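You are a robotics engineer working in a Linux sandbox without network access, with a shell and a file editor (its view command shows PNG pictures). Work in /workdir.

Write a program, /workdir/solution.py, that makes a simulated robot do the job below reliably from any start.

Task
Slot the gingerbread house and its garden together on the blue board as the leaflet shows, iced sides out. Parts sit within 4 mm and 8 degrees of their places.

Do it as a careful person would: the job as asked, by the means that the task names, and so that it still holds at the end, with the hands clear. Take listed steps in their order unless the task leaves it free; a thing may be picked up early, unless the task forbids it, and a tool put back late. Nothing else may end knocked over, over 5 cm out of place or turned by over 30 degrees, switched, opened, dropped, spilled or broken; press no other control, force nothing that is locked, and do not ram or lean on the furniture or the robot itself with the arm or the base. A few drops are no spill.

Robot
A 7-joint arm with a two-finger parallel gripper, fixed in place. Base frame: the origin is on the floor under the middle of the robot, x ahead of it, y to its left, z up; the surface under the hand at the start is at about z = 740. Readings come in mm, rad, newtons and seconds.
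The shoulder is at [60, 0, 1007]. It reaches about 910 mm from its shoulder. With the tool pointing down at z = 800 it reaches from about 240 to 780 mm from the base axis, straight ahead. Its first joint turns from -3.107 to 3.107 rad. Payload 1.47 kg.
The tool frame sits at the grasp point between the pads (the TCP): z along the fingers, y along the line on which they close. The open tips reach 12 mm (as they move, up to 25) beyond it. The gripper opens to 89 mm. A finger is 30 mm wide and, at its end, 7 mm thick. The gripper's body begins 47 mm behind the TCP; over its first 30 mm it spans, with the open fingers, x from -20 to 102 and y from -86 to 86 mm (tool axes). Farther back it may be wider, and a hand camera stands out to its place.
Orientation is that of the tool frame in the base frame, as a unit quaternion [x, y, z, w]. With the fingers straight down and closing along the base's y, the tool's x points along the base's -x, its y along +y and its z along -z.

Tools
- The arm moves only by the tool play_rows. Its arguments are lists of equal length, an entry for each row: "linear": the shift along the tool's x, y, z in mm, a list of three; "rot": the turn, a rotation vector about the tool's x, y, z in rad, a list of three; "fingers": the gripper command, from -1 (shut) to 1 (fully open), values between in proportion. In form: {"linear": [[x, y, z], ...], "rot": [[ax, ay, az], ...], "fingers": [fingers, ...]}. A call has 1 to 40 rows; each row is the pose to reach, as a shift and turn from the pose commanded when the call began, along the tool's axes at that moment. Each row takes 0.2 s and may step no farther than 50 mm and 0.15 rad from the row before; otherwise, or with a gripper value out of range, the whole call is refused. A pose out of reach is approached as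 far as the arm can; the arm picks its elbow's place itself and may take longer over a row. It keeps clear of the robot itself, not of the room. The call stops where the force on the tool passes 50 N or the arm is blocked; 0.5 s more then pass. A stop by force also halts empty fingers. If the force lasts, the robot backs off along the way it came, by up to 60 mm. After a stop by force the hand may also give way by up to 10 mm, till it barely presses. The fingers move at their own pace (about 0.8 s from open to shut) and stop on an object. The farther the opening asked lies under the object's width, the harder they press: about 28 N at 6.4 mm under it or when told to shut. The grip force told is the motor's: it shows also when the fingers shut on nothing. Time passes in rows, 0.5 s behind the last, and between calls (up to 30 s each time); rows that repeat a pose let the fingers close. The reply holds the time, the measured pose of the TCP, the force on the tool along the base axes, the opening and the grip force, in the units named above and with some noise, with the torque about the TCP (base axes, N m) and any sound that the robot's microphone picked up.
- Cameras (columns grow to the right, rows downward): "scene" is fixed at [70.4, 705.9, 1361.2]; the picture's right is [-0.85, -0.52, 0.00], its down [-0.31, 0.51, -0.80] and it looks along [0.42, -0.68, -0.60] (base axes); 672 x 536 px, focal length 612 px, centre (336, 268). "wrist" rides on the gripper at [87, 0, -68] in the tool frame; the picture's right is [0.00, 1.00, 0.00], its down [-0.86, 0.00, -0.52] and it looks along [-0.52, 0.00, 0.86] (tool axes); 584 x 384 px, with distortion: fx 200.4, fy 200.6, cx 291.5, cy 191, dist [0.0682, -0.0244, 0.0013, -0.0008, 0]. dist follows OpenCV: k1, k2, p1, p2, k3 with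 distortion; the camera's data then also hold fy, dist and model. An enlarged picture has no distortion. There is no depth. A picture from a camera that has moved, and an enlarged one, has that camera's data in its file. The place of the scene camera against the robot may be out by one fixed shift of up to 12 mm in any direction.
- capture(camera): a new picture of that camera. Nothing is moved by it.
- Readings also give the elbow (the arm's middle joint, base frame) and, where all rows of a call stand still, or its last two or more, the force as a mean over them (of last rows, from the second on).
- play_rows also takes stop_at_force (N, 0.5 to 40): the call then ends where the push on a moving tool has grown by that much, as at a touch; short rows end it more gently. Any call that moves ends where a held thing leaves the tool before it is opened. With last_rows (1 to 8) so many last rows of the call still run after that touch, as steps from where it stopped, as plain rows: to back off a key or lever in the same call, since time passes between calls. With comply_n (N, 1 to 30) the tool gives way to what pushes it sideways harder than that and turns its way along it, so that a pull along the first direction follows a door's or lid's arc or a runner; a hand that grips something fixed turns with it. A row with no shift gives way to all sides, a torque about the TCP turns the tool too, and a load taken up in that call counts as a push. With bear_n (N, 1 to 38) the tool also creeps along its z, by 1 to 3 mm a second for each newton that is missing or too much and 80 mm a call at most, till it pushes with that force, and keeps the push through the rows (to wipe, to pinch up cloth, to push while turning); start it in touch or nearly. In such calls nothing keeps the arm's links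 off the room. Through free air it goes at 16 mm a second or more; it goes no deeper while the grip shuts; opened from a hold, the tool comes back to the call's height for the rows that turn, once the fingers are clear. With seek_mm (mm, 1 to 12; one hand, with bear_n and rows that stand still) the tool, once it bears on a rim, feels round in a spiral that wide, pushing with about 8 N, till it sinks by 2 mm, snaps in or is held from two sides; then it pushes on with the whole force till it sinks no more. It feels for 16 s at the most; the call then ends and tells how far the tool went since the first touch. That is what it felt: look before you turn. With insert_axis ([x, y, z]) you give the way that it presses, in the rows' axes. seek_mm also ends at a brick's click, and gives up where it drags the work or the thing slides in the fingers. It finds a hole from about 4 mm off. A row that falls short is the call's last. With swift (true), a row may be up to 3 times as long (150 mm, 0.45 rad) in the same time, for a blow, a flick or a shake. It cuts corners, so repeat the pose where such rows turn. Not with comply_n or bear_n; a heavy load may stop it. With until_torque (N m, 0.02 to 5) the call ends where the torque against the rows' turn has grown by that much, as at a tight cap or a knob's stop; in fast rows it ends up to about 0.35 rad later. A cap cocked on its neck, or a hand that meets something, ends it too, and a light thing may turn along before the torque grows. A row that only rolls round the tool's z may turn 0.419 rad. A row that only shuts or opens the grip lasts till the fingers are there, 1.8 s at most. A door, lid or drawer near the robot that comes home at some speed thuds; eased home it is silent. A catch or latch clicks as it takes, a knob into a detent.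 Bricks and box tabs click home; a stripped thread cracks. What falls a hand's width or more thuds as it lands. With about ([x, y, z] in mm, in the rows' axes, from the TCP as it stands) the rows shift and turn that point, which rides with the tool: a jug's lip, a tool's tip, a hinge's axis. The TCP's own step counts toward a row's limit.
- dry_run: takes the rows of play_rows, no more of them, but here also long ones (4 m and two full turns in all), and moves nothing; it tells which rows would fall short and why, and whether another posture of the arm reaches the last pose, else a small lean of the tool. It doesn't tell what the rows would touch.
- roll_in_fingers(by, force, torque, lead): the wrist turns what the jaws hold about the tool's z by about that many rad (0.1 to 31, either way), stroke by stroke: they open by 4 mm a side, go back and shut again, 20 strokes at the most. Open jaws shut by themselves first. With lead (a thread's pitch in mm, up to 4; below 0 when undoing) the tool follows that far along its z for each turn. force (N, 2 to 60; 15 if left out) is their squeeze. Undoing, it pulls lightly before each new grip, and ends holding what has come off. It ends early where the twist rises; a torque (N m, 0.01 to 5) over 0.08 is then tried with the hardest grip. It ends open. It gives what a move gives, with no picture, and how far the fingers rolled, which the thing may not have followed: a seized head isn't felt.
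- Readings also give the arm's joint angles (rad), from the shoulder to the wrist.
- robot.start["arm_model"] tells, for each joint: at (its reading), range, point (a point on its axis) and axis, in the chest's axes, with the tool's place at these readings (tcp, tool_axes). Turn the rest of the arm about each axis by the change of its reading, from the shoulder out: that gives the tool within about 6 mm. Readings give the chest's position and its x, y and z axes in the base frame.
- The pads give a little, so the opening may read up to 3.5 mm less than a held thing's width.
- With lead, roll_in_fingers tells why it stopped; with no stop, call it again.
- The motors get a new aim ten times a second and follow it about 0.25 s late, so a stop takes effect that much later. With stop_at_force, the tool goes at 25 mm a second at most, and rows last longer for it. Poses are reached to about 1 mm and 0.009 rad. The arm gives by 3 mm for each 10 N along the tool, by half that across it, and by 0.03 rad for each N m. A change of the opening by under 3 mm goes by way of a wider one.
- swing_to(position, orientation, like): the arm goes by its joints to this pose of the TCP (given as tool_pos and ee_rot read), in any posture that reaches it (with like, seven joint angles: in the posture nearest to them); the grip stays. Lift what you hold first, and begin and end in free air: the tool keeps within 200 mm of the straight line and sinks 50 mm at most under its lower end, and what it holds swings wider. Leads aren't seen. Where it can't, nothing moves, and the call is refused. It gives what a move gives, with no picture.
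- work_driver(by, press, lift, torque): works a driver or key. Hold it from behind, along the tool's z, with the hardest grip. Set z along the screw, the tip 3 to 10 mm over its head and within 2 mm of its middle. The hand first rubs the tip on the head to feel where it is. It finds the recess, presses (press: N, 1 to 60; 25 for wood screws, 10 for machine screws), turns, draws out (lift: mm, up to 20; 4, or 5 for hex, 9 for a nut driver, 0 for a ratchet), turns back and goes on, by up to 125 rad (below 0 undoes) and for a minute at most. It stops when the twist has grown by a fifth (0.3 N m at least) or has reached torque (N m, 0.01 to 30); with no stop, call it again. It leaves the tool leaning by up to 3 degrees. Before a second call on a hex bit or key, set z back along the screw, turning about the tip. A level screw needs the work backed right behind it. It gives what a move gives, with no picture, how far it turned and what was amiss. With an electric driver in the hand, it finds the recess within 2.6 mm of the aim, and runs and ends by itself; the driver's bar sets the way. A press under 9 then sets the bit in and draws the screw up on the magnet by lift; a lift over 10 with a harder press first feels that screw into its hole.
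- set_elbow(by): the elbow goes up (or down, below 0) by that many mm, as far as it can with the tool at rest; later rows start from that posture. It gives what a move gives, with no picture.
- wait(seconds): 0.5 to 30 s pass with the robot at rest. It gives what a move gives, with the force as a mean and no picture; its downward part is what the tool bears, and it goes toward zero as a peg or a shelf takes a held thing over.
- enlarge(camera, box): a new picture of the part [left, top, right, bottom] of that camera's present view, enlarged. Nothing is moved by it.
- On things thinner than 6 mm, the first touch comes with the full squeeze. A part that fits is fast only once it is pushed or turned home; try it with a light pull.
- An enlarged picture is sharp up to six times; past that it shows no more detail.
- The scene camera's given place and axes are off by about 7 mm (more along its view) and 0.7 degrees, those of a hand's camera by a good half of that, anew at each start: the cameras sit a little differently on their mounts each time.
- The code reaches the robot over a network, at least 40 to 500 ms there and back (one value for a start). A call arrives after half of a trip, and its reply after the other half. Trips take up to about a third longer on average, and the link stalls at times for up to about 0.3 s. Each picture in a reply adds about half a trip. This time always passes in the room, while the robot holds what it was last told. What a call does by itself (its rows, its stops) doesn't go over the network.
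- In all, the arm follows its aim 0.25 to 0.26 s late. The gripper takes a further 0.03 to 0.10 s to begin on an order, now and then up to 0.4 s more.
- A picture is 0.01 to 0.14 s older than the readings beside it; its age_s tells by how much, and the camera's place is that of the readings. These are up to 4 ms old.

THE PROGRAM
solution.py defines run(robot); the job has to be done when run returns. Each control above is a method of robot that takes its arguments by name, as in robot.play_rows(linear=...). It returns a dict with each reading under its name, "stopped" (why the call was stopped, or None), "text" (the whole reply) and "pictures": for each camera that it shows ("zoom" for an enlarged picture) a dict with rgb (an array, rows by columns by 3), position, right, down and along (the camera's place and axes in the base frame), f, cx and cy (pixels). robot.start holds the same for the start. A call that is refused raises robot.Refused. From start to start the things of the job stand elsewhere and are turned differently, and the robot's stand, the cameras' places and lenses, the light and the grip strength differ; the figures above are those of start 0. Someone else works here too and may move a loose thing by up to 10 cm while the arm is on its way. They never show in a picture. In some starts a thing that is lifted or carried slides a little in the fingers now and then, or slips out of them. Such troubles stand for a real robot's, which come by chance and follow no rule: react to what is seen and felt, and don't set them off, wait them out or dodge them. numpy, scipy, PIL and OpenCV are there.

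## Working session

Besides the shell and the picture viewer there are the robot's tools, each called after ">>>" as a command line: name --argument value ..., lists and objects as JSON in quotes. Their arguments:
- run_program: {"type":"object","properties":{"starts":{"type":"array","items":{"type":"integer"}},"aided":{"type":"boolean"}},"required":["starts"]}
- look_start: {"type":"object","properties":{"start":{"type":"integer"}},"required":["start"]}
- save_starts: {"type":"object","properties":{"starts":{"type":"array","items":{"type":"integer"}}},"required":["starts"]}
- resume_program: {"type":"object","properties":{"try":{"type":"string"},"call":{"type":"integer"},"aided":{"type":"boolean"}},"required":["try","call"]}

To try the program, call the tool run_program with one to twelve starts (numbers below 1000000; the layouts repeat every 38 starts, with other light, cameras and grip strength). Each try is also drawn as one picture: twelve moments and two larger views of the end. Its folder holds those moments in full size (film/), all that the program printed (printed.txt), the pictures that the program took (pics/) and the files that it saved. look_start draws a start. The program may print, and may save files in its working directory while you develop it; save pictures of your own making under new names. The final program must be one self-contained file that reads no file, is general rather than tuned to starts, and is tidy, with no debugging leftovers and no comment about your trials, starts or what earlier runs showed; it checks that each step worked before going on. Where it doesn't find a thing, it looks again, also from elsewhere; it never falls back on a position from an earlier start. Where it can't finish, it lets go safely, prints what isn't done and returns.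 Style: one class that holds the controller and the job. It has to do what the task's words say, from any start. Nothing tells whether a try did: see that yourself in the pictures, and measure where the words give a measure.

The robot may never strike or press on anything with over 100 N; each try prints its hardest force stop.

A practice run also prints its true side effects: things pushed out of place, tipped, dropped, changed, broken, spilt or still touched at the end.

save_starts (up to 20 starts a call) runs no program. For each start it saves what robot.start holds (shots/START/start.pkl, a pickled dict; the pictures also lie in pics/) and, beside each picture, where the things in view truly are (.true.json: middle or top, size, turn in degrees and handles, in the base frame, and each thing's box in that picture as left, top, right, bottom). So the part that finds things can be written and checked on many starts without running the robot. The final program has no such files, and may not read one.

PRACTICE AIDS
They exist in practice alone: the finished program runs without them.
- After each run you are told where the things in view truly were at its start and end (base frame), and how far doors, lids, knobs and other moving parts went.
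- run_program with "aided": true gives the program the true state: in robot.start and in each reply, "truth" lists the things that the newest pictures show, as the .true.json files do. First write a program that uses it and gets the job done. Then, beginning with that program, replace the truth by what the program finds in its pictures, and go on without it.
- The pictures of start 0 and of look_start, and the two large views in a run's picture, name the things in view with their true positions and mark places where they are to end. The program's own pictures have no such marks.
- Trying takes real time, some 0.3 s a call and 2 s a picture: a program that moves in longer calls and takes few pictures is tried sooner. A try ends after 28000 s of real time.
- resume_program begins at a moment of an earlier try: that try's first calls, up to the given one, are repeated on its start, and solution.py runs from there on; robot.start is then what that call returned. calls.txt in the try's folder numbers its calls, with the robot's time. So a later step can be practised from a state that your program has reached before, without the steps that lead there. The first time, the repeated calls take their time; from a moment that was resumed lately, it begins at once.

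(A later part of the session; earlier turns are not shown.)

```bash
cd /workdir; cat src/g_steps.py; sed -n 1,200p src/h_job.py
```

```text
# ---------------------------------------------------------------- the leaflet's steps, and how to hold each part

STEPS = [
    ("wall", shift(-70, 22) @ turn("z", -90)),
    ("wall", shift(10, 22) @ turn("z", 90)),
    ("gable", shift(-30, -18)),
    ("gable", shift(-30, 62) @ turn("z", 180)),
    ("door", shift(-30, -26.5)),
    ("ridge", shift(-30, 22, 80) @ turn("z", 90)),
    ("roof", shift(-30 - PEG[0], 22, PEG[1]) @ turn("y", -SLOPE)),
    ("roof", shift(-30 + PEG[0], 22, PEG[1]) @ turn("y", SLOPE)),
    ("short tree", shift(86, 35)),
    ("tall tree", shift(86, 35) @ turn("z", 90)),
    ("lollipop", shift(-66, -68, STICK_LENGTH)),
    ("lollipop", shift(6, -68, STICK_LENGTH)),
    ("fence", shift(76, -66)),
]

# width, opening: between the pads, holding it and clear of it. tips: height of the fingertips on the part.
# entry: height over its place at which it first meets something. home: the height from which it drops home by itself.
# push: the most that it is pushed with. symmetry: the turn that leaves it the same. mate: what else it slots into.
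Handling = namedtuple("Handling", "width opening tips entry home push symmetry mate")
HANDLING = {
    "wall": Handling(7, 21, 40, 12, 7, 10, 360, None),
    "gable": Handling(7, 21, 60, 68, 20, 10, 360, "wall"),
    "door": Handling(30, 38, 18.5, 12, 6, 6, 360, "gable"),
    "ridge": Handling(7, 21, 27, 20, 3.5, 10, 180, "gable"),
    "roof": Handling(21, 33, 10.5, 13.5, 3.5, 5, 180, "gable"),
    "short tree": Handling(7, 21, 25, 12, 7, 10, 180, None),
    "tall tree": Handling(7, 21, 64, 60, 20, 8, 180, "short tree"),
    "lollipop": Handling(2 * BALL_RADIUS, 33, 0, 16, 8, 4, 15, None),
    "fence": Handling(7, 21, 16, 12, 7, 10, 360, None),
}

# Where a part can be let go: in the board or a rack or, with no base, on the table.
Goal = namedtuple("Goal", "pose cost base")

# Where a plate is guided as it goes in: from what height, over what length, and with how much play.
GUIDES = {"wall": (0, 10, 1), "gable": (35, 33, 2), "ridge": (6, 11, 1.8), "short tree": (0, 10, 1),
          "tall tree": (31, 27, 1.8), "fence": (0, 10, 1)}

# Opposite edges by which a flat part can be held: their distance, the room that the fingers may be given, the
# closing line's turn from x, and points (x, z) midway between them.
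OUTSIDE, IN_SLOT = (11, 4), (2,)
EDGES = {
    "wall": [(68, OUTSIDE, 90, [(0, 34), (-20, 34), (20, 34), (-54, 34), (54, 34)]),
             (71, IN_SLOT, 0, [(0, 44), (0, 54)]),
             (13.5, IN_SLOT, 0, list(product((-51.25, 51.25), (44, 54))))],
    "gable": [(71, IN_SLOT, 0, [(0, 15), (0, 23), (0, 27)]),
              (15.5, IN_SLOT, 0, list(product((-52.25, 52.25), (15, 23, 27))))],
    "door": [(30, OUTSIDE, 0, [(0, 7), (0, 16), (0, 24), (0, 31)]), (50, OUTSIDE, 90, [(0, 25)])],
    "ridge": [(24, (12,), 0, [(0, 48), (0, 54)]), (68, OUTSIDE, 90, [(0, 34)]),
              (36, OUTSIDE, 90, [(-32, 18), (32, 18)])],
    "roof": [(76, OUTSIDE, 0, [(0, 0), (0, -25), (0, 25), (0, -50), (0, 50)])],
    "short tree": [(52, (12,), 0, [(0, 30)]), (60, OUTSIDE, 0, [(0, 7)]), (60, OUTSIDE, 90, [(-10, 30), (10, 30)])],
    "tall tree": [(52, (12,), 0, [(0, 30)]), (60, OUTSIDE, 0, [(0, 7)]), (40, (14, 6), 0, [(0, 52)])],
    "fence": [(72, OUTSIDE, 0, [(0, 10), (0, 20), (0, 26)]),
              (40, OUTSIDE, 90, [(-27, 20), (-9, 20), (9, 20), (27, 20)])],
}


def pinch(tilt, pad_x, pad_z=25.0):
    """The tool pointing down, tilted about its closing line (camera up), with a point of its pads at the origin."""
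    return turn("y", tilt) @ DOWN @ shift(-pad_x, 0, -pad_z)


def uphill(tool):
    """The steepest way up between the pads."""
    return unit(UP - tool[2, 1] * tool[:3, 1])


def face_holds(kind, face):
    """Yields holds on a plate's two faces from all round its rim; face is a set of points that fills its outline."""
    for angle, aside, depth in product(range(0, 360, 15), (0, -18, 18, -36, 36), (26, 14)):
        axes = shift(*face.mean(axis=0)) @ turn("y", angle) @ shift(aside)
        x, _, z = apply(inverse(axes), face).T
        z = z[np.abs(x) < 15]
        if len(z) and (z > z.max() - depth).sum() > 50:
            cost = np.hypot(aside, z.max() - depth) / 40 + 10 / depth + 8 * (kind == "door")
            yield axes @ shift(z=z.max() - depth) @ pinch(0, 0), cost, 7, 17, 0


def edge_holds(kind, face):
    """Yields holds on opposite edges of a plate, with the fingertips a small gap short of its far face."""
    for width, rooms, angle, points in EDGES[kind]:
        leans = [(tilt, 0) for tilt in range(0, 61, 15)]
        leans += [(0, roll) for roll in (-24, -12, 12, 24) if rooms is OUTSIDE]
        for (x, z), side, yaw, (tilt, roll), gap in product(points, (-90, 90), (-90, 90), leans, (-4, 1, 2.2)):
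            across, deep = np.abs(turn("z", roll)[:2, :2]) @ (width, 7)
            axes = shift(x, 0, z) @ turn("y", angle) @ turn("x", side) @ turn("z", yaw) @ turn("x", roll)
            tool = axes @ shift(z=gap - deep / 2) @ pinch(tilt, -16 * (tilt > 0), tip_depth(across))
            cost = 1 + np.linalg.norm((x, 0, z) - face.mean(axis=0)) / 30 + max(gap / 4, 2 * gap - 2) + abs(roll) / 8
            yield from ((tool, cost + 3 / room, across, across + room, 14) for room in rooms if across + room <= WIDEST)


@lru_cache
def rescue_holds(kind):
    """Holds on a flat part that has fallen, in its own frame: (tool, cost, width, opening, way back along the tool)."""
    frame = plate_frame(kind)
    face = np.insert(lattice((-70, -70), (70, 110), 2).reshape(-1, 2), 1, 0, axis=1)
    face = face[cast(moved(MESHES[kind], inverse(frame)), (0, 9000, 0), face - (0, 9000, 0))[0] < np.inf]
    return [(frame @ tool, *rest) for tool, *rest in [*face_holds(kind, face), *edge_holds(kind, face)]]


def grasps(thing, rescue):
    """The ways to grip a part as it stands; for a rescue also those that only do to set it down elsewhere."""
    handling, at, found = HANDLING[thing.kind], thing.pose, []

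    def add(tool, cost, width=handling.width, opening=handling.opening, back=0, seat=at, lift=None, twin_cost=0.0):
        release = min(opening, handling.opening) if lift is None else opening
        lift = (seat[:3, 2] if seat[2, 2] > 0.7 else UP) if lift is None else lift
        for each, extra in ((tool, 0.0), (tool @ turn("z", 180), twin_cost)):
            found.append(SimpleNamespace(tool=each, grip=inverse(each) @ seat, width=width, opening=opening,
                                         release=release, lift=60 * lift, back=shift(z=-back), cost=cost + extra))

    if thing.kind == "lollipop":
        ball = shift(*at[:3, 3]) @ turn("z", bearing_of(at[:, 2]))
        seat = ball @ turn("y", np.degrees(np.arccos(np.clip(at[2, 2], -1, 1))))
        for skew, tilt in product((-12, 12, *range(-75, 90, 25), 90, -120, 120, -150, 150, 180), range(-48, 57, 8)):
            add(ball @ turn("z", skew) @ pinch(tilt, -9.7 * np.sign(tilt), 18.7 - 2 * (tilt == 0)),
                abs(skew) / 25 * (at[2, 2] <= 0.7), seat=seat)
        # Where the ball lies against something: by the stick, or with one finger higher than the other.
        for along, tilt in product((24, 31, 38), (0, -12, 12, -24, 24)):
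            stick = pose(apply(seat, (0, 0, -along)), ball[:3, :3])
            add(stick @ pinch(tilt, -10 * np.sign(tilt), 21.5 + abs(tilt) / 12), 4, 5, 12, seat=seat)
        for skew, roll in product((0, -12, 12, -25, 25), (-14, 14)):
            add(ball @ turn("z", skew) @ turn("x", roll) @ pinch(0, 0, 21.6), 6 + abs(skew) / 25, opening=29, seat=seat)
    elif thing.kind == "roof":
        leans = ((0, 0, 0), (12, -8, 1.5), (24, -11.5, 1.7), (35, -12.5, 2))
        for yaw, (tilt, pad_x, rise) in product(range(0, 360, 15), leans):
            add(at @ turn("z", yaw) @ shift(z=handling.tips + rise) @ pinch(tilt, pad_x), tilt / 30)
    elif thing.kind == "door":
        for (tilt, rise), short in product(((17, 0), (24, 2), (31, 4), (38, 7)), (0, 1.2)):
            add(at @ shift(0, 3.5 - short, handling.tips + rise) @ turn("z", 90) @ pinch(-tilt, -16),
                rise / 4 + 2 * short, twin_cost=1.0)
    else:
        # A plate beyond the arm's upright reach is tipped toward it, within the play of its rails.
        for tip, tilt, rise in product((0, -4, 4, -8, 8, -11, 11, -13, 13), (0, -10, 10, -20, 20, -30, 30),
                                       (0, 5, 10) if thing.kind == "wall" else (0,)):
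            seat = at @ shift(z=5) @ turn("x", tip) @ shift(z=-5)
            add(seat @ shift(-0.2 * tilt, 0, handling.tips + rise + 0.27 * abs(tilt)) @ pinch(tilt, 0),
                abs(tilt) / 40 + rise / 10 + abs(tip) / 3, seat=seat,
                opening=handling.opening + 2 * thing.mesh.edges[..., 2].max() * np.sin(np.radians(abs(tip))))
    if rescue and thing.kind in EDGES:
        for tool, cost, width, opening, back in rescue_holds(thing.kind):
            add(at @ tool, 2 + cost, width, opening, back, lift=uphill(at @ tool))
    return found


def rests(kind):
    """The poses in which a part lies on level ground round the origin, with its foot toward +x."""
    if kind == "roof":
        return [np.eye(4)]
    if kind == "lollipop":
        return [shift(z=BALL_RADIUS) @ turn("y", -81) @ turn("z", 180)]
    middle = bounds(MESHES[kind]).mean(axis=0)
    return [shift(z=3.5) @ turn("y", -90) @ turn("z", yaw) @ shift(*-middle) for yaw in (90, -90)]


def as_it_lies(thing):
    """A part turned as it is, but on level ground round the origin."""
    points = thing.mesh.edges[:, 0] @ thing.pose[:3, :3].T
    return pose(-np.r_[points[:, :2].mean(axis=0), points[:, 2].min()], thing.pose[:3, :3])


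def tipped(mesh, rest, bearing, angle):
    """A pose in which a mesh lies on the ground, raised about its farthest edge in one direction."""
    axes = turn("z", bearing)
    x, _, z = apply(inverse(axes) @ rest, mesh.edges[:, 0]).T
    hinge = axes @ shift(x[z < z.min() + 4].max(), 0, z.min())
    return hinge @ turn("y", angle) @ inverse(hinge) @ rest


def seats(kind):
    """The poses, against its place, in which a part can be let go, each with a cost.

    Beyond the arm's upright reach a plate goes in tipped, as deep as the play lets it, and slides home by itself.
    """
    found = [(np.eye(4), 0.0)]
    if kind in GUIDES:
        start, length, play = GUIDES[kind]
        for tip in (-3, 3, -5, 5, -7, 7, -9, 9):
            depth = min(length, 0.9 * play / np.tan(np.radians(abs(tip))))
            pivot = start + depth / 2
            found.append((shift(z=pivot + length - depth) @ turn("x", tip) @ shift(z=-pivot), abs(tip)))
    return [(seat @ turn("z", yaw), cost) for seat, cost in found for yaw in range(0, 360, HANDLING[kind].symmetry)]


def entry_offsets(kind, seat):
    """From a part's seat to its entry, and on to where it hovers; the door hovers clear of the gable."""
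    entry = HANDLING[kind].entry
    return [seat[:3, :3] @ stop for stop in ((0, 0, entry + 3), (0, -6 * (kind == "door"), entry + 14))]


def lean(tools):
    """Degrees between a tool's z and straight down."""
    return np.degrees(np.arccos(np.clip(-tools[..., 2, 2], -1, 1)))


def turned_like(kind, place, model):
    """Of the poses that a part's symmetry makes the same as one pose, that which is turned most like another."""
    return min((place @ turn("z", yaw) for yaw in range(0, 360, HANDLING[kind].symmetry)),
               key=lambda each: gap_between(each, model)[1])


def misfit(thing, place):
    """How far (mm, degrees) a part is from a place, taken at its middle."""
    middle = shift(*bounds(thing.mesh).mean(axis=0))
    distance, angle = gap_between(thing.pose @ middle, turned_like(thing.kind, place, thing.pose) @ middle)
    if thing.kind == "lollipop":
        angle = np.degrees(np.arccos(np.clip(thing.pose[:3, 2] @ place[:3, 2], -1, 1)))
    return distance, angle


def mate_drift(mate, place, goal):
    """How far a placed part is to the side of its place, up where it meets a part that goes to the goal."""
    actual = turned_like(mate.kind, mate.pose, place)
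    meeting = (apply(inverse(place), goal[:3, 3])[0], 0, 0.9 * mate.mesh.edges[..., 2].max())
    return np.clip(apply(actual, meeting) - apply(place, meeting), -2, 2) * (1, 1, 0)


# ---------------------------------------------------------------- the job

TRAVEL_HEIGHT = 180         # of the hand's lowest point over the table: clear of the finished house
GENTLE = 3.6                # how far the fingers are told to shut past the width of the door, which is brittle
NARROWEST_GENTLE = 6.05     # told to shut farther than this, they meet a thing with their full force
TRIES = 8                   # for each step

# Where a part is aimed, along and across its slot (mm), attempt after attempt.
FEELING = [(0, 0), (0, 0), (0, 2.2), (0, -2.2), (2, 0), (-2, 0)]

# How far (mm, degrees) something may be off since it was last seen.
STEADY = (0.7, 0.7, 0.2, 0.05, 0.05, 0.3)       # the board or a rack
STANDING = (4, 4, 1, 3, 3, 4)                   # a part in a rack or on the table
SEATED = (0.5, 0.5, 0.1, 0.5, 0.5, 0.5)         # a part in its place
LET_GO = (3, 3, 3, 4, 4, 4)                     # a part that was just put down

# Rounds of views over the whole table: the camera's radius and height, the tool's tilt, and the bearings.
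SURVEYS = [(430, 440, 43, (36, 0, -36)), (560, 340, 38, (-45, -15, 15, 45)), (340, 360, 31, (50, 0, -50))]


class HouseBuilder:
    """Finds the kit with the cameras and slots it together. A step that doesn't work raises RuntimeError."""

    def __init__(self, robot):
        self.robot = robot
        self.model = arm_model(robot.start)
        self.held = self.grip = None            # the part in the fingers and its pose in the tool's frame
        self.source = self.target = None        # where and how that part was taken, and where it is to go
        self.note(robot.start)
        self.opening = WIDEST
        self.lenses = [as_six(inverse(self.tool) @ camera_pose(robot.start["pictures"]["wrist"]))]
        self.mount, self.tripod = SimpleNamespace(pose=np.eye(4)), SimpleNamespace(pose=np.eye(4), trusted=True)
        self.table = 740.0
        self.board, self.things, self.skins = None, [], {}
        self.ground = np.array([(450.0, 0.0)])  # spots where the table is known to be
        self.placed = {}                        # by the number of the step

    # ------------------------------------------------------------ moving

    def note(self, reply, aim=None):
        """Takes in the readings after a move to an aim, and notices when the fingers have lost their part."""
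        self.reply, self.joints = reply, np.array(reply["joint angles"])
        self.tool = pose(reply["tool_pos"], Rotation.from_quat(reply["ee_rot"]).as_matrix())
        self.aim = self.tool if aim is None or reply["stopped"] else aim
        if self.held and (reply["gripper_force"] < 1 or reply["grip_width"] < self.source.width / 2):
            thing, self.held, self.grip = self.held, None, None
            end = min(self.source, self.target, key=lambda each: np.linalg.norm((each.goal - self.tool)[:2, 3]))
            thing.pose, thing.base, thing.lost = end.goal, end.base, True
            raise RuntimeError(f"the {thing.kind} slipped out of the fingers")

    def follow(self, poses, step=30.0, **options):
        """Takes the tool straight from pose to pose, in rows of the given lengths. Tells whether it got there."""
        rows = [self.aim]
        for goal, length in zip(poses, np.broadcast_to(step, len(poses))):
            start, six = rows[-1], as_six(inverse(rows[-1]) @ goal)
            count = max(1, int(np.ceil(max(np.linalg.norm(six[:3]) / length, np.linalg.norm(six[3:]) / 0.1))))
            rows += [start @ nudge(six * (k + 1) / count) for k in range(count)]
        for first in range(1, len(rows), 40):
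            sixes = np.array([as_six(inverse(self.aim) @ row) for row in rows[first:first + 40]])
            self.note(self.robot.play_rows(linear=sixes[:, :3].tolist(), rot=sixes[:, 3:].tolist(),
                                           fingers=[2 * self.opening / WIDEST - 1] * len(sixes), **options),
                      self.aim @ nudge(sixes[-1]))
            if self.reply["stopped"]:
                return False
        return True

    def glide(self, poses, step=30.0):
        """The same through free air, where nothing should stop it."""
        if not self.follow(poses, step):
            raise RuntimeError(f"a move was stopped: {self.reply['stopped']}")

    def set_fingers(self, opening):
        if opening != self.opening:
            self.opening = opening
            self.follow([self.aim] * 2)

    def swing(self, tool, joints, splits=3):
        """Takes the tool to a pose by the joints, in two halves over a higher point if the straight way isn't free."""
        way = forward(self.model, np.linspace(self.joints, joints, 25))[0]
        spots = way[:, :3, 3]
        astray = np.linalg.norm(np.cross(spots - spots[0], unit(spots[-1] - spots[0])), axis=1).max()
        heights = [self.lowest(each, self.held, self.grip) for each in way]
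        if splits and (astray > 150 or min(heights) < min(heights[0], heights[-1]) - 20
                       or self.clearance(way[2:-2], self.opening, self.held, self.grip) < 10):
            middle = (self.joints + joints) / 2 - (0, 0.04 * splits, 0, 0, 0, 0, 0)
            self.swing(forward(self.model, middle)[0][0], middle, splits - 1)
            return self.swing(tool, joints, splits - 1)
        try:
            self.note(self.robot.swing_to(position=tool[:3, 3].tolist(), like=joints.tolist(),
                                          orientation=Rotation.from_matrix(tool[:3, :3]).as_quat().tolist()), tool)
        except self.robot.Refused:
            self.follow([*way[2:-2:2], tool])
        distance, angle = gap_between(self.tool, tool)
        if distance > 15 or angle > 5:
            self.aim = self.tool
            raise RuntimeError("the arm didn't get to where it should")

    def come_down(self, hover):
        """Goes down from travelling height to where the hand hovers."""
        self.glide(self.rise(hover, self.held, self.grip)[::-1] + [hover])

    def withdraw(self, *first):
        """Raises the hand and what it holds to travelling height, by way of some poses."""
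        poses = [*first, *self.rise(first[-1] if first else self.aim, self.held, self.grip)]
        if poses:
            self.glide(poses, [12] * len(first) + [35] * (len(poses) - len(first)))

    # ------------------------------------------------------------ planning

    def skin(self, thing):
        """Points all over a thing as it stands."""
        if thing.kind not in self.skins:
            self.skins[thing.kind] = surface_points(thing.mesh, 12 if thing.kind == "leaflet" else 6)
        return apply(thing.pose, self.skins[thing.kind])

    def obstacles(self, but, which=None):
        """Points all over the things, or over those that pass a test, but for one of them."""
        return np.concatenate([np.zeros((0, 3)), *map(self.skin, filter(which, without(self.things, [but])))])

    @staticmethod
    def lowest(tool, load=None, grip=None):
        """The height of the lowest point of the hand and its load."""
        points = HAND_CORNERS if load is None else np.r_[HAND_CORNERS, apply(grip, load.mesh.edges[:, 0])]
        return (points @ tool[2, :3]).min() + tool[2, 3]

    def rise(self, tool, load=None, grip=None):
        """The way from a tool pose up to travelling height."""
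        height = self.table + TRAVEL_HEIGHT - self.lowest(tool, load, grip)
        return [within_reach(self.model, shift(z=z) @ tool)
                for z in np.linspace(0, height, int(np.ceil(height / 25)) + 1)[1:]] if height > 3 else []

    def clearance(self, tools, opening, load=None, grip=None):
        """The least gap between the hand and its load at some poses and all else. Gaps at the fingers count fourfold.

        The hand also keeps off the robot's foot, and off the room beside the outermost things: a wall may be close.
        """
        points, spots = self.obstacles(load), np.array(tools)[:, :3, 3]
        points = points[((points > spots.min(axis=0) - 260) & (points < spots.max(axis=0) + 260)).all(axis=1)]
        right, left = min(self.ground[:, 1].min(), -450) - 40, max(self.ground[:, 1].max(), 450) + 40
        boxes = hand_boxes(opening)
        weights, corners, least = np.where(np.arange(len(boxes)) < 4, 4, 1), box_corners(boxes), np.inf
        for tool in tools:
            placed = apply(tool, corners)
            gaps = np.minimum(box_gaps(boxes, apply(inverse(tool), points)),
                              placed[:, 2].reshape(8, -1).min(axis=0) - self.table)
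            least = min(least, (gaps * weights).min(), placed[:, 1].min() - right, left - placed[:, 1].max(),
                        np.linalg.norm(placed[:, :2] - self.model.points[1, :2], axis=1).min() - 110)
            if load:
                least = min(least, box_gaps(bounds(load.mesh)[None], apply(inverse(tool @ grip), points))[0])
            if least < 0:
                break
        return least

    def arm_is_free(self, joints):
        """Whether the forearm and the wrist keep off the table and all things."""
        bends = arm_line(self.model, joints)[3:]
        line = np.linspace(bends[:-1], bends[1:], 12).reshape(-1, 3)
        return min(cKDTree(line).query(self.obstacles(None))[0].min(), line[:, 2].min() - self.table) > 60

    def approach(self, thing, standing, grasp, offsets, opening):
        """The way between travelling height and where a part in some pose is gripped or let go, with its cost.

        The offsets (in the base frame) are the corners of the first stretch; the last of them is where the hand hovers.
        """
        contact = standing @ inverse(grasp.grip)
        corners = [contact] + [shift(*offset) @ contact @ grasp.back for offset in [(0, 0, 0), *offsets]]
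        near = [shift(*(k * (b - a)[:3, 3] / 4)) @ a for a, b in zip(corners, corners[1:]) for k in range(4)
                if not np.allclose(a, b)]
        way = SimpleNamespace(cost=np.inf, hover=corners[-1])
        with supposing(thing, standing):
            gap = self.clearance(near, opening)
            if gap > 3:
                rise = self.rise(way.hover, thing, grasp.grip)
                way.top = (corners + rise)[-1]
                gap = min(gap, self.clearance([way.hover] + rise, opening),
                          self.clearance(rise[1:] + [way.top], opening, thing, grasp.grip) + 3)
        if gap > 3:
            joints, cost = posture(self.model, contact)
            above, short = solve_joints(self.model, np.array([way.hover, way.top]), [joints, joints])
            if short.max() < 1.5 and self.arm_is_free(joints):
                way.cost, way.joints = cost + 0.5 * max(0, 10 - gap), above[1]
        return way

    def strain(self, tools, offsets):
        """A first guess at the cost of tool poses, each with the way up from it; infinite out of reach."""
        raised = tools.copy()
        raised[:, :3, 3] += offsets
        spare = -np.maximum(beyond_reach(self.model, tools), beyond_reach(self.model, raised))
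        costs = (lean(tools) / 35) ** 2 + np.maximum(0, 25 - spare) / 15
        return np.where((spare > 5) & (lean(tools) < 68), costs, np.inf)

    def plan(self, thing, goals):
        """The best way to take a part to one of some goals; None if there is none."""
        if not goals:
            return None
        rescue = goals[0].base is not self.board
        options, pairs = grasps(thing, rescue), []
        places, extras = np.array([goal.pose for goal in goals]), np.array([goal.cost for goal in goals])
```

```bash
cd /workdir; sed -n 200,480p src/h_job.py
```

```text
        places, extras = np.array([goal.pose for goal in goals]), np.array([goal.cost for goal in goals])
        hovers = np.array([entry_offsets(thing.kind, goal.pose)[-1] if goal.base else 60 * UP for goal in goals])
        strains = self.strain(np.array([grasp.tool for grasp in options]), np.array([grasp.lift for grasp in options]))
        for index, grasp in enumerate(options):
            if strains[index] < np.inf and (rescue or thing.kind != "lollipop" or grasp.grip[0, 2] < -0.3):
                costs = strains[index] + grasp.cost + extras + self.strain(places @ inverse(grasp.grip), hovers)
                costs += 3 * sum(max(gap_between(grip, grasp.grip)) < 10 for grip in thing.failed_grips)
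                pairs += [(costs[k], index, k) for k in np.argsort(costs)[:24] if costs[k] < np.inf]
        picks, best = {}, SimpleNamespace(cost=np.inf)
        for cost, index, k in sorted(pairs):
            grasp, (place, _, base) = options[index], goals[k]
            if cost >= best.cost - 1:
                break
            if index not in picks:
                picks[index] = self.approach(thing, grasp.tool @ grasp.grip, grasp, [grasp.lift], grasp.opening)
            cost += picks[index].cost
            if cost < best.cost - 1:
                offsets = entry_offsets(thing.kind, place) if base else [60 * uphill(place @ inverse(grasp.grip))]
                put = self.approach(thing, place, grasp, offsets, grasp.release)
                if cost + put.cost < best.cost:
                    best = SimpleNamespace(cost=cost + put.cost, index=index, grasp=grasp, base=base, goal=place,
                                           pick=picks[index], put=put)
        return best if best.cost < np.inf else None

    def free_slots(self, thing):
        """The goals in the racks where there is room for a plate."""
        if thing.kind in ("roof", "lollipop"):
            return []
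        others = cKDTree(self.obstacles(thing, is_part))
        goals = [Goal(slot.pose, 0.0, rack) for rack in self.things for slot in rack_parts(rack)]
        return [goal for goal in goals if others.query(self.skin(make_thing(thing.kind, goal.pose)))[0].min() > 10]

    def free_rests(self, thing, lies):
        """Yields poses in which a part can lie on bare table among the kit in one of some ways, the handiest first."""
        spots = lattice(np.maximum(self.ground.min(axis=0) + 45, (280, -500)),
                        np.minimum(self.ground.max(axis=0) - 45, (720, 500)), 15).reshape(-1, 2)
        others = cKDTree(self.obstacles(thing)[:, :2])
        room, radius = others.query(spots)[0], np.linalg.norm(spots - self.model.points[1, :2], axis=1)
        merit = np.minimum(room, 130) - np.abs(radius - 450) / 6 - np.maximum(np.abs(spots[:, 1]) - 350, 0) / 2
        chosen = []
        for k in np.argsort(-merit):
            if room[k] > 40 and len(chosen) < 6 and all(np.linalg.norm(spots[k] - other) > 80 for other in chosen):
                chosen.append(spots[k])
        for spot, yaw, rest in product(chosen, (0, -45, 45, -90, 90), lies):
            rest = shift(*spot, self.table + 0.3) @ turn("z", bearing_of(spot) + yaw) @ rest
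            if others.query(self.skin(make_thing(thing.kind, rest))[:, :2])[0].min() > 15:
                yield rest

    def plan_stopover(self, thing, goals):
        """A way to lay a part on the table so that it can be taken on from there to one of some goals."""
        for rest in self.free_rests(thing, rests(thing.kind)):
            with supposing(thing, rest):
                onward = self.plan(thing, goals)
            tips = [Goal(tipped(thing.mesh, rest, bearing, angle), 2 + angle / 20, None)
                    for bearing, angle in product(range(0, 360, 30), (20, 40, 60))]
            if onward and (plan := self.plan(thing, [Goal(rest, 0.0, None)] + tips)):
                return plan
        return None

    def plan_move(self, thing, place):
        """The best way to take a part to its place; else to a rack or the table, from where it can be taken on."""
        final = [Goal(self.board.pose @ place @ seat, cost, self.board) for seat, cost in seats(thing.kind)]
        if plan := self.plan(thing, final):
            return plan
        slots = []
        for goal in self.free_slots(thing):
            with supposing(thing, goal.pose):
                if onward := self.plan(thing, final):
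                    slots += [Goal(goal.pose @ turn("z", yaw), onward.cost / 3, goal.base) for yaw in (0, 180)]
        if plan := self.plan(thing, slots) or self.plan_stopover(thing, slots or final):
            return plan
        elsewhere = self.free_rests(thing, [turn("z", yaw) @ as_it_lies(thing) for yaw in (0, 180)])
        elsewhere = [Goal(rest, 0.0, None) for rest in elsewhere]
        if not self.plan(thing, elsewhere):
            return None
        for goal in elsewhere:
            with supposing(thing, goal.pose):
                onward = self.plan(thing, slots) or self.plan_stopover(thing, slots or final)
            if onward and (plan := self.plan(thing, [goal])):
                return plan
        return self.plan(thing, [goal for goal in elsewhere if gap_between(goal.pose, thing.pose)[0] > 60])

    # ------------------------------------------------------------ looking

    def lens(self):
        """The camera's given pose in the tool's frame."""
        return nudge(np.mean(self.lenses, axis=0))

    def enlarged(self, name, place, points):
        """A picture from a camera at some place, enlarged round some points."""
        full = self.robot.start["pictures"][name]
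        size = np.array(full["rgb"].shape[1::-1])
        middle = half = size / 2
        if points is not None:
            local = apply(inverse(place), points)
            pixels = (full["cx"], full["cy"]) + full["f"] * local[:, :2] / np.maximum(local[:, 2:], 20)
            pixels = np.clip(pixels, 0, size)
            half = size * np.clip((np.ptp(pixels, axis=0) / size).max() * 0.55, 0.09, 0.5)
            middle = np.clip((pixels.min(axis=0) + pixels.max(axis=0)) / 2, half, size - half)
        box = np.r_[middle - half, middle + half].round().astype(int).tolist()
        return self.robot.enlarge(camera=name, box=box)["pictures"]["zoom"]

    def picture(self, points=None):
        """A view from the hand's camera."""
        self.note(self.robot.wait(seconds=0.5), self.aim)
        picture = self.enlarged("wrist", self.tool @ self.lens() @ self.mount.pose, points)
        self.lenses.append(as_six(inverse(self.tool) @ camera_pose(picture)))
        tool = camera_pose(picture) @ inverse(self.lens())
        view = make_view(picture, self.mount, moved(hand_mesh(self.reply["grip_width"]), tool))
        view.tool = tool
        return view

    def side_views(self, points=None):
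        """A view from the room's camera, or none if that camera's place isn't known well."""
        if not self.tripod.trusted:
            return []
        picture = self.enlarged("scene", camera_pose(self.robot.start["pictures"]["scene"]) @ self.tripod.pose, points)
        hand = moved(hand_mesh(self.reply["grip_width"], whole=True), self.tool)
        return [make_view(picture, self.tripod, join([hand, arm_mesh(self.model, self.joints)]))]

    def look(self, points, toward, distance=240):
        """A view of some points from travelling height, as nearly from the given direction as the arm allows."""
        target = (points.min(axis=0) + points.max(axis=0)) / 2
        homeward = unit(np.r_[self.model.points[1, :2] - target[:2], 0])
        options = []
        for blend, roll in product((0, 0.3, 0.6, 1.0, 1.5), range(0, 360, 20)):
            along = -unit(unit(toward) + blend * (homeward + 0.5 * UP))
            right = unit(np.cross(along, (1, 0, 0)))
            tool = pose(target - distance * along, np.c_[right, np.cross(along, right), along])
            tool = tool @ turn("z", roll) @ inverse(self.lens())
            tool = shift(*along / along[2] * max(0, self.table + TRAVEL_HEIGHT - self.lowest(tool))) @ tool
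            if beyond_reach(self.model, tool) < -15 and lean(tool) < 65:
                options.append((4 * blend + (lean(tool) / 30) ** 2, tool))
        best = (np.inf, None, None)
        for cost, tool in sorted(options, key=lambda option: option[0]):
            if cost < best[0] - 1 and self.clearance([tool], WIDEST) > 15:
                joints, more = posture(self.model, tool, self.joints)
                best = min(best, (cost + more, tool, joints), key=lambda option: option[0])
        if best[1] is None:
            raise RuntimeError("there is no pose to look from")
        self.set_fingers(WIDEST)
        self.swing(*best[1:])
        return self.picture(points)

    def survey(self, radius, height, tilt, bearings):
        """Yields views of the whole table, one after the other."""
        self.set_fingers(WIDEST)
        for bearing in sorted(bearings, reverse=self.tool[1, 3] > 0):
            spot = shift(*self.model.points[1, :2]) @ turn("z", bearing) @ shift(radius, 0, self.table + height)
            tool = spot @ turn("z", 180) @ turn("y", tilt) @ DOWN @ shift(*-self.lens()[:3, 3])
            tool = within_reach(self.model, tool)
            self.swing(tool, posture(self.model, tool, self.joints)[0])
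            yield self.picture()

    def riders(self, base):
        return [thing for thing in self.things if thing.base is base]

    def carry_along(self, base, before, but=()):
        """Moves what stands in the board or a rack as that has moved."""
        for rider in without(self.riders(base), but):
            rider.pose = base.pose @ inverse(before) @ rider.pose

    def measure(self, views, base, parts, doubt):
        """Fits some loose parts to the views, and with them the board or rack, whose other parts go along."""
        free = list(parts)
        if any(view.mount is self.tripod for view in views):
            free.append(loose(self.tripod, (0.5, 0.5, 0.5, 0.03, 0.03, 0.03)))
        if base is None:
            return fit(views, free, self.things, doubt)
        before = base.pose
        fit(views, [loose(base, STEADY)] + free, self.things, doubt)
        self.carry_along(base, before, [play.body for play in parts])

    @staticmethod
    def expect(thing, support):
        """Makes sure that the latest view bore a thing out."""
        thing.lost = thing.latest < support
        if thing.lost:
            raise RuntimeError(f"the {thing.kind} isn't where it was")

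    # ------------------------------------------------------------ knowing where things are

    def note_ground(self, thing):
        self.ground = np.r_[self.ground, apply(thing.pose, thing.mesh.edges[:, 0])[:, :2]]

    def locate(self, views, thing):
        """Looks for a thing on the table, and moves it there with what stands in it. Tells whether it was found."""
        riders = self.riders(thing)
        known = without(self.things, [thing, *riders])
        found = (find_lollipop(views, known, self.table) if thing.kind == "lollipop"
                 else find_solid(views, grouped(thing, riders), known, self.table))
        if found is None:
            return False
        before, thing.pose, thing.base = thing.pose, found, None
        self.carry_along(thing, before)
        self.note_ground(thing)
        return True

    def find(self, views, kind):
        """Adds one more thing of a kind, if it shows in the views."""
        thing = make_thing(kind, np.eye(4))
        known, self.things = self.things, [*self.things, thing, *rack_parts(thing)]
        if not self.locate(views, thing):
            self.things = known
        return self.things is not known

    def find_all(self, views, kinds):
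        """Finds things of these kinds, with more rounds of views as long as some are missing. Returns those."""
        for more in SURVEYS:
            if kinds:
                seen = views if views and more is SURVEYS[0] else list(self.survey(*more))
                kinds = [kind for kind in kinds if not self.find(seen, kind)]
        return kinds

    def calibrate(self, views, side_views):
        """Finds where the cameras really sit, from views of the board from several sides."""
        corners = apply(self.board.pose, box_corners(np.array([[(-110, -80, 0), (110, 80, 0)]])))
        for bearing, slope in ((-90, 0.6), (0, 0.6), (90, 0.6), (180, 0.05)):
            views = views + [self.look(corners, slanted(self.board.pose[:3, 3], bearing, slope), 300)]
        bases = [thing for thing in self.things if not is_part(thing)]
        wholes = [grouped(base, self.riders(base)) for base in bases]
        for whole in wholes:
            whole.pose = shift(*whole.pose[:3, 3]) @ turn("z", bearing_of(whole.pose[:, 0]))
        free = [loose(self.mount, (4, 4, 8, 0.6, 0.6, 0.6))]
        free += [loose(whole, (20, 20, 20, 0.1, 0.1, 3)) for whole in wholes]
        fit(views, free, [thing for thing in self.things if thing.kind == "leaflet"], 16)
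        if wholes[0].support < 0.6:
            raise RuntimeError("the board didn't show as it should")
        self.table = wholes[0].pose[2, 3] - 12
        for base, whole in zip(bases, wholes):
            whole.pose[2, 3] = self.table + (12 if base is self.board else 10)
            before, base.pose = base.pose, whole.pose
            self.carry_along(base, before)
        for chosen, doubt in ((wholes[:1], 40), (wholes, 8)):
            free = [loose(self.tripod, (10, 10, 12, 0.7, 0.7, 0.7))] + [loose(whole, [0.01] * 6) for whole in chosen]
            fit(side_views, free, wholes, doubt)
        self.tripod.trusted = wholes[0].support > 0.7

    def get_bearings(self):
        views, side_views = [], []
        self.things, self.tripod.trusted = [], True
        for view in self.survey(*SURVEYS[0]):
            views.append(view)
            side_views += self.side_views()
        self.things += filter(None, [find_leaflet(views, self.table)])
        missing = self.find_all(views, ["board", "wall rack", "garden rack"])
        if missing:
            raise RuntimeError(f"the {' and the '.join(missing)} can't be found")
        self.board = next(thing for thing in self.things if thing.kind == "board")
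        self.calibrate(views, side_views)
        self.find_all(views, ["roof", "roof", "lollipop", "lollipop"])

    def examine_base(self, base):
        """Measures the board or a rack from above. Returns the views."""
        views, riders = [self.look(extent(base, 35), UP, 300)], self.riders(base)
        whole = grouped(base, riders)
        fit(views, [loose(whole, (10, 10, 0.3, 0.05, 0.05, 5))], without(self.things, [base, *riders]), 12)
        before, base.pose, base.latest = base.pose, whole.pose, whole.latest
        self.carry_along(base, before)
        return views

    def examine(self, thing):
        """Measures a part from close by: from two sides, unless it stands untouched in a rack. Returns the views."""
        homeward = np.r_[unit(self.model.points[1, :2] - thing.pose[:2, 3]), 0]
        if thing.kind == "lollipop":
            toward, along = UP, thing.pose[:3, 2]
        else:
            face = (thing.pose @ plate_frame(thing.kind))[:3, 1]
            toward = along = UP + face * np.sign(face @ (UP + 0.25 * homeward))
        across = unit(np.cross(along + 0.1 * homeward, UP))
        racked = thing.base and thing.base is not self.board and not (thing.lost or thing.handled)
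        points = extent(thing, 35 if thing.base or thing.lost else 15)
        views = [self.look(points, unit(toward) + aside * across) for aside in ((0,) if racked else (-0.45, 0.45))]
        spread = ANYHOW if thing.kind == "lollipop" else STANDING if racked else LET_GO
        self.measure(views, thing.base, [loose(thing, spread)], 6)
        if thing.kind == "lollipop" and not thing.base:
            rolled = fit_lollipop(views, thing.pose[:3, 3], without(self.things, [thing]), self.table)
            if rolled.support > thing.support:
                thing.pose, thing.support, thing.latest = rolled.pose, rolled.support, rolled.latest
        return views
```

```bash
cd /workdir; sed -n 480,750p src/h_job.py; cat src/z_dev.py src/drop.txt
```

```text
    def search(self, views, thing):
        """Looks from all sides at the spots where some views suggest a part. Tells whether it was found there."""
        known, size = without(self.things, [thing]), np.ptp(bounds(thing.mesh), axis=0).max()
        for spot in likely_spots(views, thing, known, self.table):
            points = spot + box_corners(np.array([[(-1, -1, -0.3), (1, 1, 0.3)]])) * (25 + size / 2)
            close = [self.look(points, slanted(spot, bearing, 0.7)) for bearing in (135, 45, -45, -135)]
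            found = (fit_lollipop(close, spot, known, self.table) if thing.kind == "lollipop"
                     else fit_plate(close, thing, spot, known, self.table))
            if found.support > 0.55:
                thing.pose, thing.base = found.pose, None
                self.note_ground(thing)
                return True
        return False

    def track_down(self, thing):
        """Finds a lost thing again: where it was, else anywhere on the table."""
        views = self.examine(thing) if is_part(thing) else self.examine_base(thing)
        found = thing.latest > 0.65
        for more in SURVEYS:
            if found:
                break
            latest = list(self.survey(*more))
            views += latest
            if is_part(thing):
                found = self.search(views, thing)
            elif self.locate(latest, thing):
                self.examine_base(thing)
                found = thing.latest > 0.65
        if not found:
            raise RuntimeError(f"the {thing.kind} can't be found")
        thing.lost = False

    def check_icing(self, view, thing):
        """Turns the pose of a part round if its iced side isn't the one supposed."""
        if HANDLING[thing.kind].symmetry == 360:
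            share, area = icing_share(view, thing, self.things)
            if area > 300 and (share > 0.012) != (thing.pose[:3, 1] @ (camera(view) - thing.pose)[:3, 3] < 0):
                thing.pose = thing.pose @ turn("z", 180)

    def inspect(self, thing):
        """Measures a part that is to be taken. Returns the views."""
        if thing.lost:
            self.track_down(thing)
        views = self.examine(thing)
        if thing.base:
            thing.base.lost = thing.latest < 0.6
        self.expect(thing, 0.6 if thing.base else 0.45)
        self.check_icing(views[0], thing)
        return views

    # ------------------------------------------------------------ handling

    def pick(self, thing, views, plan):
        thing.handled = True
        self.swing(plan.pick.top, plan.pick.joints)
        self.set_fingers(plan.grasp.opening)
        self.come_down(plan.pick.hover)
        views = views + [self.picture(extent(thing, 15))]
        self.measure(views, None, [loose(thing, STANDING)], 3)
        if thing.base:
            thing.base.lost = thing.latest < 0.45
        self.expect(thing, 0.45)
        grasp = grasps(thing, rescue=True)[plan.index]
        thing.failed_grips.append(grasp.grip)       # until the part is lifted
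        contact = self.tool @ inverse(views[-1].tool) @ grasp.tool
        hover, close = (shift(*grasp.lift * share) @ contact @ grasp.back for share in (1, 0.1))
        self.follow([hover, close, contact], (10, 5, 2), stop_at_force=5)
        if gap_between(self.aim, contact)[0] > 2.5:
            self.withdraw(self.aim @ grasp.back, hover)
            raise RuntimeError(f"the fingers met something on the way to the {thing.kind}")
        self.set_fingers(max(grasp.width - GENTLE, NARROWEST_GENTLE) if thing.kind == "door" else 0.0)
        if self.reply["gripper_force"] < 1.5 or not grasp.width / 2 < self.reply["grip_width"] < grasp.width + 3:
            self.set_fingers(grasp.opening)
            self.withdraw(self.aim @ grasp.back, hover)
            raise RuntimeError(f"the fingers didn't shut on the {thing.kind}")
        self.source = SimpleNamespace(base=thing.base, goal=grasp.tool @ grasp.grip, put=plan.pick, grasp=grasp,
                                      width=self.reply["grip_width"])
        self.held, self.grip, self.target, thing.base = thing, grasp.grip, plan, None
        self.withdraw(shift(*grasp.lift) @ contact)
        thing.failed_grips.pop()

    def let_go(self, plan, place, *way_out):
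        self.held.pose, self.held.base = place, plan.base
        self.held = self.grip = None
        self.set_fingers(plan.grasp.release)
        self.withdraw(*(stop @ plan.grasp.back for stop in (self.aim, *way_out)))

    def lay_down(self, plan):
        """Lowers the held part at a plan's goal until it touches, and lets it go."""
        contact = plan.goal @ inverse(self.grip)
        up = uphill(contact)
        self.swing(plan.put.top, plan.put.joints)
        self.come_down(shift(*60 * up) @ contact)
        self.follow([shift(*15 * up) @ contact, contact], (5, 2), stop_at_force=3)
        self.held.lost = True
        self.let_go(plan, plan.goal, shift(*60 * up) @ contact)

    def mates(self, kind):
        """The placed parts that a kind of part slots into, with their places."""
        return [(thing, STEPS[step][1]) for step, thing in self.placed.items() if thing.kind == HANDLING[kind].mate]

    def line_up(self, base, seat):
        """Measures the held part, which may have slid, against a seat in the board or a rack.

        Returns the part's goal and the pose to command for it.
        """
        thing, mates = self.held, self.mates(self.held.kind) if base is self.board else []
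        thing.pose = self.tool @ self.grip
        points = np.r_[extent(thing, 8), extent(make_thing(thing.kind, base.pose @ seat), 45)]
        view = self.picture(points)
        views = self.side_views(points) + [view]
        thing.pose = view.tool @ self.grip
        downward = -uphill(view.tool)
        slid = (self.grip - self.source.grasp.grip)[:3, 3] @ view.tool[:3, :3].T @ downward
        slide_fit(views, thing, self.things, downward, np.arange(-2 * round(slid / 2) - 2, 36 - slid, 2))
        spread = ((2, 0.5, 2, 2, 8, 2) if base is not self.board
                  else (1, 0.3, 1, 1, 1, 1) if thing.kind in ("roof", "lollipop") else (1, 0.3, 1, 0.3, 1, 0.3))
        self.measure(views, base, [loose(thing, spread, view.tool)] + [loose(mate, SEATED) for mate, _ in mates], 5)
        self.grip = inverse(view.tool) @ thing.pose
        self.expect(base, 0.65 if base is self.board else 0.4)
        if thing.support < 0.3:
            raise RuntimeError(f"the {thing.kind} doesn't show in the fingers as it should")
        goal = base.pose @ seat
        drifts = [mate_drift(mate, base.pose @ place, goal) for mate, place in mates]
        if thing.kind != "door" and drifts:
            goal = shift(*np.mean(drifts, axis=0)) @ goal
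        return goal, self.tool @ inverse(view.tool) @ goal @ inverse(self.grip)

    def slot_in(self, plan):
        """Takes the held part to a plan's goal in the board or a rack, and lets it go once it is in."""
        thing, handling, base = self.held, HANDLING[self.held.kind], plan.base
        seat, home = inverse(base.pose) @ plan.goal, handling.home if base is self.board else 7
        self.swing(plan.put.top, plan.put.joints)
        goal, contact = self.line_up(base, seat)
        self.come_down(shift(*entry_offsets(thing.kind, goal)[-1]) @ contact)
        for aside in FEELING:
            goal, contact = self.line_up(base, seat)
            axis, contact = goal[:3, 2], shift(*goal[:3, :2] @ aside) @ contact
            entry, hover = (shift(*offset) @ contact for offset in entry_offsets(thing.kind, goal))
            slid = max(0, axis @ (contact[:3, 3] - (goal @ inverse(self.source.grasp.grip))[:3, 3]))
            way = [hover, entry] + [shift(*axis * depth) @ contact for depth in (handling.entry - 5, 5, -1 - slid)]
            self.follow(way, (5, 3, 2, 5, 1.5), stop_at_force=handling.push)
            way_out = [stop for stop in (entry, hover) if (stop - self.tool)[:3, 3] @ axis > 0]
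            if (self.tool - contact)[:3, 3] @ axis > home:
                contact = self.line_up(base, seat)[1]
            if (self.tool - contact)[:3, 3] @ axis <= home:
                return self.let_go(plan, goal, *way_out)
            self.glide(way_out, 8)
        raise RuntimeError(f"the {thing.kind} wouldn't go in")

    def put_back(self):
        """Returns the held part to where it was taken from."""
        self.withdraw()
        if self.source.base and self.source.base is not self.board:
            try:
                return self.slot_in(self.source)
            except RuntimeError as trouble:
                print("Putting it back:", trouble)
                self.withdraw()
        if self.held:
            self.lay_down(self.source)

    # ------------------------------------------------------------ the steps

    def fetch(self, step):
        """Picks up a part for a step, by way of the table and a rack if need be. Returns the plan for it."""
        kind, place = STEPS[step]
        if sum(thing.kind == kind for thing in self.things) < sum(each == kind for each, _ in STEPS[:step + 1]):
            self.find_all([], [kind])
        spare = [thing for thing in without(self.things, self.placed.values()) if thing.kind == kind]
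        for thing in sorted(spare, key=lambda thing: not thing.handled):
            for _ in range(4):
                views = self.inspect(thing)
                plan = self.plan_move(thing, place)
                if plan is None:
                    break
                self.pick(thing, views, plan)
                if plan.base is self.board:
                    return plan
                if plan.base:
                    self.slot_in(plan)
                else:
                    self.lay_down(plan)
        raise RuntimeError(f"no {kind} can be reached")

    def sits(self, step, thing):
        """Looks whether a part sits in the place of a step; when in doubt, from a second side too."""
        views = []
        for aside in (0, 1):
            place = self.board.pose @ STEPS[step][1]
            outward = {"roof": 0.3 * place[:3, 2], "lollipop": -self.board.pose[:3, 1]}.get(thing.kind, -place[:3, 1])
            points = np.r_[extent(make_thing(thing.kind, place), 10), extent(self.board, 0)]
            view = self.look(points, UP + 0.8 * outward + 0.5 * aside * unit(np.cross(outward, UP)), 280)
            views += self.side_views(points) + [view]
            thing.pose = turned_like(thing.kind, place, thing.pose)
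            slide_fit(views, thing, self.things, place[:3, 2], np.arange(0, HANDLING[thing.kind].entry + 4, 3))
            mates = [loose(mate, SEATED) for mate, _ in self.mates(thing.kind)]
            self.measure(views, self.board, [loose(thing, LET_GO)] + mates, 5)
            self.expect(self.board, 0.65)
            if thing.support > 0.55:
                self.check_icing(view, thing)
            distance, angle = misfit(thing, self.board.pose @ STEPS[step][1])
            if thing.support > 0.55 and distance < 3.5 + aside / 2 and angle < 7 + aside:
                return True
        thing.lost = thing.support < 0.55
        return False

    def do_step(self, step):
        kind = STEPS[step][0]
        for thing in without(self.riders(self.board), self.placed.values()):
            if thing.kind == kind and self.sits(step, thing):
                break
        else:
            plan, thing = self.fetch(step), self.held
            self.slot_in(plan)
            if not self.sits(step, thing):
                raise RuntimeError(f"the {kind} doesn't sit in its place")
        self.placed[step] = thing

    def review(self):
        """Looks at the whole from two sides, and takes the parts that no longer sit off the list of placed ones."""
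        points = np.r_[extent(self.board, 0), extent(self.board, -40) + 140 * UP]
        views = [self.look(points, UP + 0.7 * side * self.board.pose[:3, :2].sum(axis=1), 300) for side in (1, -1)]
        self.measure(views, self.board, [loose(thing, LET_GO) for thing in self.placed.values()], 4)
        self.expect(self.board, 0.65)
        doubtful = [step for step, thing in self.placed.items()
                    if thing.support < 0.55 or misfit(thing, self.board.pose @ STEPS[step][1])[0] > 3.5]
        for step in doubtful:
            if not self.sits(step, self.placed[step]):
                del self.placed[step]

    def clear_hand(self):
        if self.held:
            self.put_back()
        self.withdraw()

    def persist(self, name, action, *arguments):
        """Does something; as long as it goes wrong, sets things right and tries again. Tells whether it worked."""
        for _ in range(TRIES):
            try:
                self.clear_hand()
                for thing in self.things:
                    if thing.lost:
                        self.track_down(thing)
                action(*arguments)
                return True
            except (RuntimeError, ValueError, IndexError, cv2.error, self.robot.Refused) as trouble:
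                print(f"{name}: {trouble}")
        return False

    def missing(self):
        return [step for step in range(len(STEPS)) if step not in self.placed]

    def build(self):
        going = self.persist("Looking round", self.get_bearings)
        for _ in range(3):
            if going and self.missing():
                going = (all(self.persist(f"Part {step + 1}", self.do_step, step) for step in self.missing())
                         and self.persist("Looking it over", self.review))
        if self.missing():
            for thing in self.things:
                thing.lost = False
            self.persist("Letting go", self.clear_hand)
            print("Not in place:", ", ".join(STEPS[step][0] for step in self.missing()))
        else:
            print("The house and its garden stand.")


def run(robot):
    HouseBuilder(robot).build()


# ================================================================ dev only
import pickle, time, traceback, functools
np.set_printoptions(precision=2, suppress=True, linewidth=200)
LOG = dict(calls=[], fits=[])
NAMES = {'house board': 'board', 'gingerbread side wall': 'wall', 'gingerbread gable': 'gable', 'gingerbread roof panel': 'roof',
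         'striped lollipop': 'lollipop', 'chimney ridge': 'ridge', 'biscuit door': 'door', 'gingerbread fence': 'fence',
         'short tree half': 'short tree', 'tall tree half': 'tall tree'}
STATE = SimpleNamespace(time=0.0, n=0, truth=None, rgb=None, builder=None, depth=0)
TRACE = None
_print = print
def say(*a):
    _print(f'[{STATE.n:3d} {STATE.time:5.0f}s]' + ' ' * STATE.depth, *a, flush=True, file=TRACE)
def print(*a):
    _print(f'[{STATE.n}]', *a); say('PRINT', *a)
class Spy:
    def __init__(self, robot):
        self.r, self.start, self.Refused = robot, robot.start, robot.Refused
    def __getattr__(self, name):
        def call(**kw):
            try:
                reply = getattr(self.r, name)(**kw)
            except self.Refused as e:
                say('    REFUSED', name, e, kw if name == 'swing_to' else '', STATE.builder.joints); raise
            STATE.n += 1; STATE.time = reply.get('time', STATE.time)
            if reply.get('truth'): STATE.truth = reply['truth']
            LOG['calls'].append(dict(n=STATE.n, name=name, kw=kw, reply={k: v for k, v in reply.items() if k != 'pictures'}))
            if reply.get('stopped'): say('   ', name, 'STOPPED:', reply['stopped'], '|', reply['tool_pos'], reply['ft_force'], reply['grip_width'])
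            for line in reply['text'].split('\n'):
                if any(w in line.lower() for w in ('sound', 'heard', 'thud', 'click', 'microphone', 'slid', 'slip')): say('    TEXT', line[:200])
            return reply
        return call
def truth_gap(t):
    if not hasattr(t, 'kind'): return ''
    if not STATE.truth or not is_part(t): return f'at {t.pose[:3, 3].round()}'
    c = apply(t.pose, (t.mesh.edges.min(axis=(0, 1)) + t.mesh.edges.max(axis=(0, 1))) / 2)
    T = [np.array(x['centre']) - c for x in STATE.truth if NAMES.get(x['name']) == t.kind]
    return f'truth-fit {min(T, key=np.linalg.norm).round(1)}' if T else ''
def six(T):
    s = as_six(T); return f'{s[:3]} {np.degrees(s[3:])}'
_make_view = make_view
def make_view(picture, mount, hand):
    v = _make_view(picture, mount, hand)
    v.n = STATE.n
    LOG.setdefault('views', {})[v.n] = dict(picture={k: (cv2.imencode('.jpg', x, [cv2.IMWRITE_JPEG_QUALITY, 96, cv2.IMWRITE_JPEG_SAMPLING_FACTOR, cv2.IMWRITE_JPEG_SAMPLING_FACTOR_444])[1] if k == 'rgb' else x) for k, x in picture.items()},
                                          width=STATE.builder.reply['grip_width'], tool=STATE.builder.tool, truth=STATE.truth, hand=tuple(x.astype(np.float32) for x in hand), scene=mount is STATE.builder.tripod)
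    return v
_fit = fit
def fit(views, free, others, doubt):
    before = [p.body.pose.copy() for p in free]
    _fit(views, free, others, doubt)
    if sys._getframe(1).f_code.co_name in ('find_solid', 'fit_lollipop', 'slide_fit', 'fit_plate'): return
    LOG['fits'].append(dict(n=STATE.n, views=[v.n for v in views], mount=views[-1].mount.pose.copy(), mounts=[v.mount.pose.copy() for v in views],
        free=[(getattr(p.body, 'kind', 'mount'), b, p.body.pose.copy()) for p, b in zip(free, before)],
        others=[(t.kind, t.pose.copy()) for t in others if t.kind != 'leaflet' and all(t is not p.body for p in free)]))
    for p, b in zip(free, before):
        t = p.body
        say('    fit', getattr(t, 'kind', 'mount'), 'moved', six(inverse(b) @ t.pose), 'sup %.2f/%.2f' % (getattr(t, 'support', 0), getattr(t, 'latest', 0)), truth_gap(t))
import sys
def traced(name, after=None):
    f = getattr(HouseBuilder, name)
    @functools.wraps(f)
    def g(self, *a, **k):
        label = ' '.join(str(getattr(x, 'kind', x)) for x in a if hasattr(x, 'kind') or isinstance(x, (int, str)))
        say(name, label); STATE.depth += 1
        try:
            out = f(self, *a, **k)
        except Exception as e:
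            say('!!', name, repr(e)); raise
        finally:
            STATE.depth -= 1
        if after: after(self, out, *a)
        return out
    setattr(HouseBuilder, name, g)
exec(open('/workdir/src/trace.txt').read())
def run(robot):
    global TRACE
    t0 = time.process_time(); TRACE = open('trace.txt', 'w')
    try:
        builder = HouseBuilder.__new__(HouseBuilder); STATE.builder = builder
        builder.__init__(Spy(robot))
        builder.build()
    except Exception:
        traceback.print_exc(file=sys.stdout)
    say('cpu', time.process_time() - t0)
    pickle.dump(LOG, open('log.pkl', 'wb'))

DROPS = SimpleNamespace(done=set(), chance=None, share=SHARE)
_slot_in = HouseBuilder.slot_in
def slot_in(self, plan):
    if DROPS.chance is None:
        DROPS.chance = np.random.default_rng(int(self.robot.start['pictures']['scene']['rgb'].sum()) + SEED)
    step, chance = len(self.placed), DROPS.chance
    if plan.base is self.board and step not in DROPS.done:
        DROPS.done.add(step)
        if chance.random() < DROPS.share * (0.3 if step < 4 else 1):
            phase = chance.choice(['lift', 'swing', 'swing', 'top', 'down'])
            drift = np.zeros(3)
            if phase == 'lift':
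                self.come_down(shift(z=chance.uniform(0, 70)) @ self.source.put.hover); drift = 12 * UP
            elif phase == 'swing':
                joints = self.joints + chance.uniform(0.15, 0.8) * (plan.put.joints - self.joints)
                self.swing(forward(self.model, joints)[0][0], joints); drift = 25 * unit((plan.put.top - self.tool)[:3, 3]) * (1, 1, 0)
            else:
                self.swing(plan.put.top, plan.put.joints)
                if phase == 'down': self.come_down(shift(z=chance.uniform(10, 50)) @ plan.put.hover)
            say('DROP', self.held.kind, phase, self.tool[:3, 3])
            rows = [(self.aim[:3, :3].T @ drift * k).tolist() for k in (1, 2, 3)]
            self.opening = self.source.width + 9
            self.robot.play_rows(linear=rows, rot=[[0, 0, 0]] * 3, fingers=[2 * self.opening / WIDEST - 1] * 3)
            self.note(self.robot.wait(seconds=1))
    return _slot_in(self, plan)
HouseBuilder.slot_in = slot_in
```

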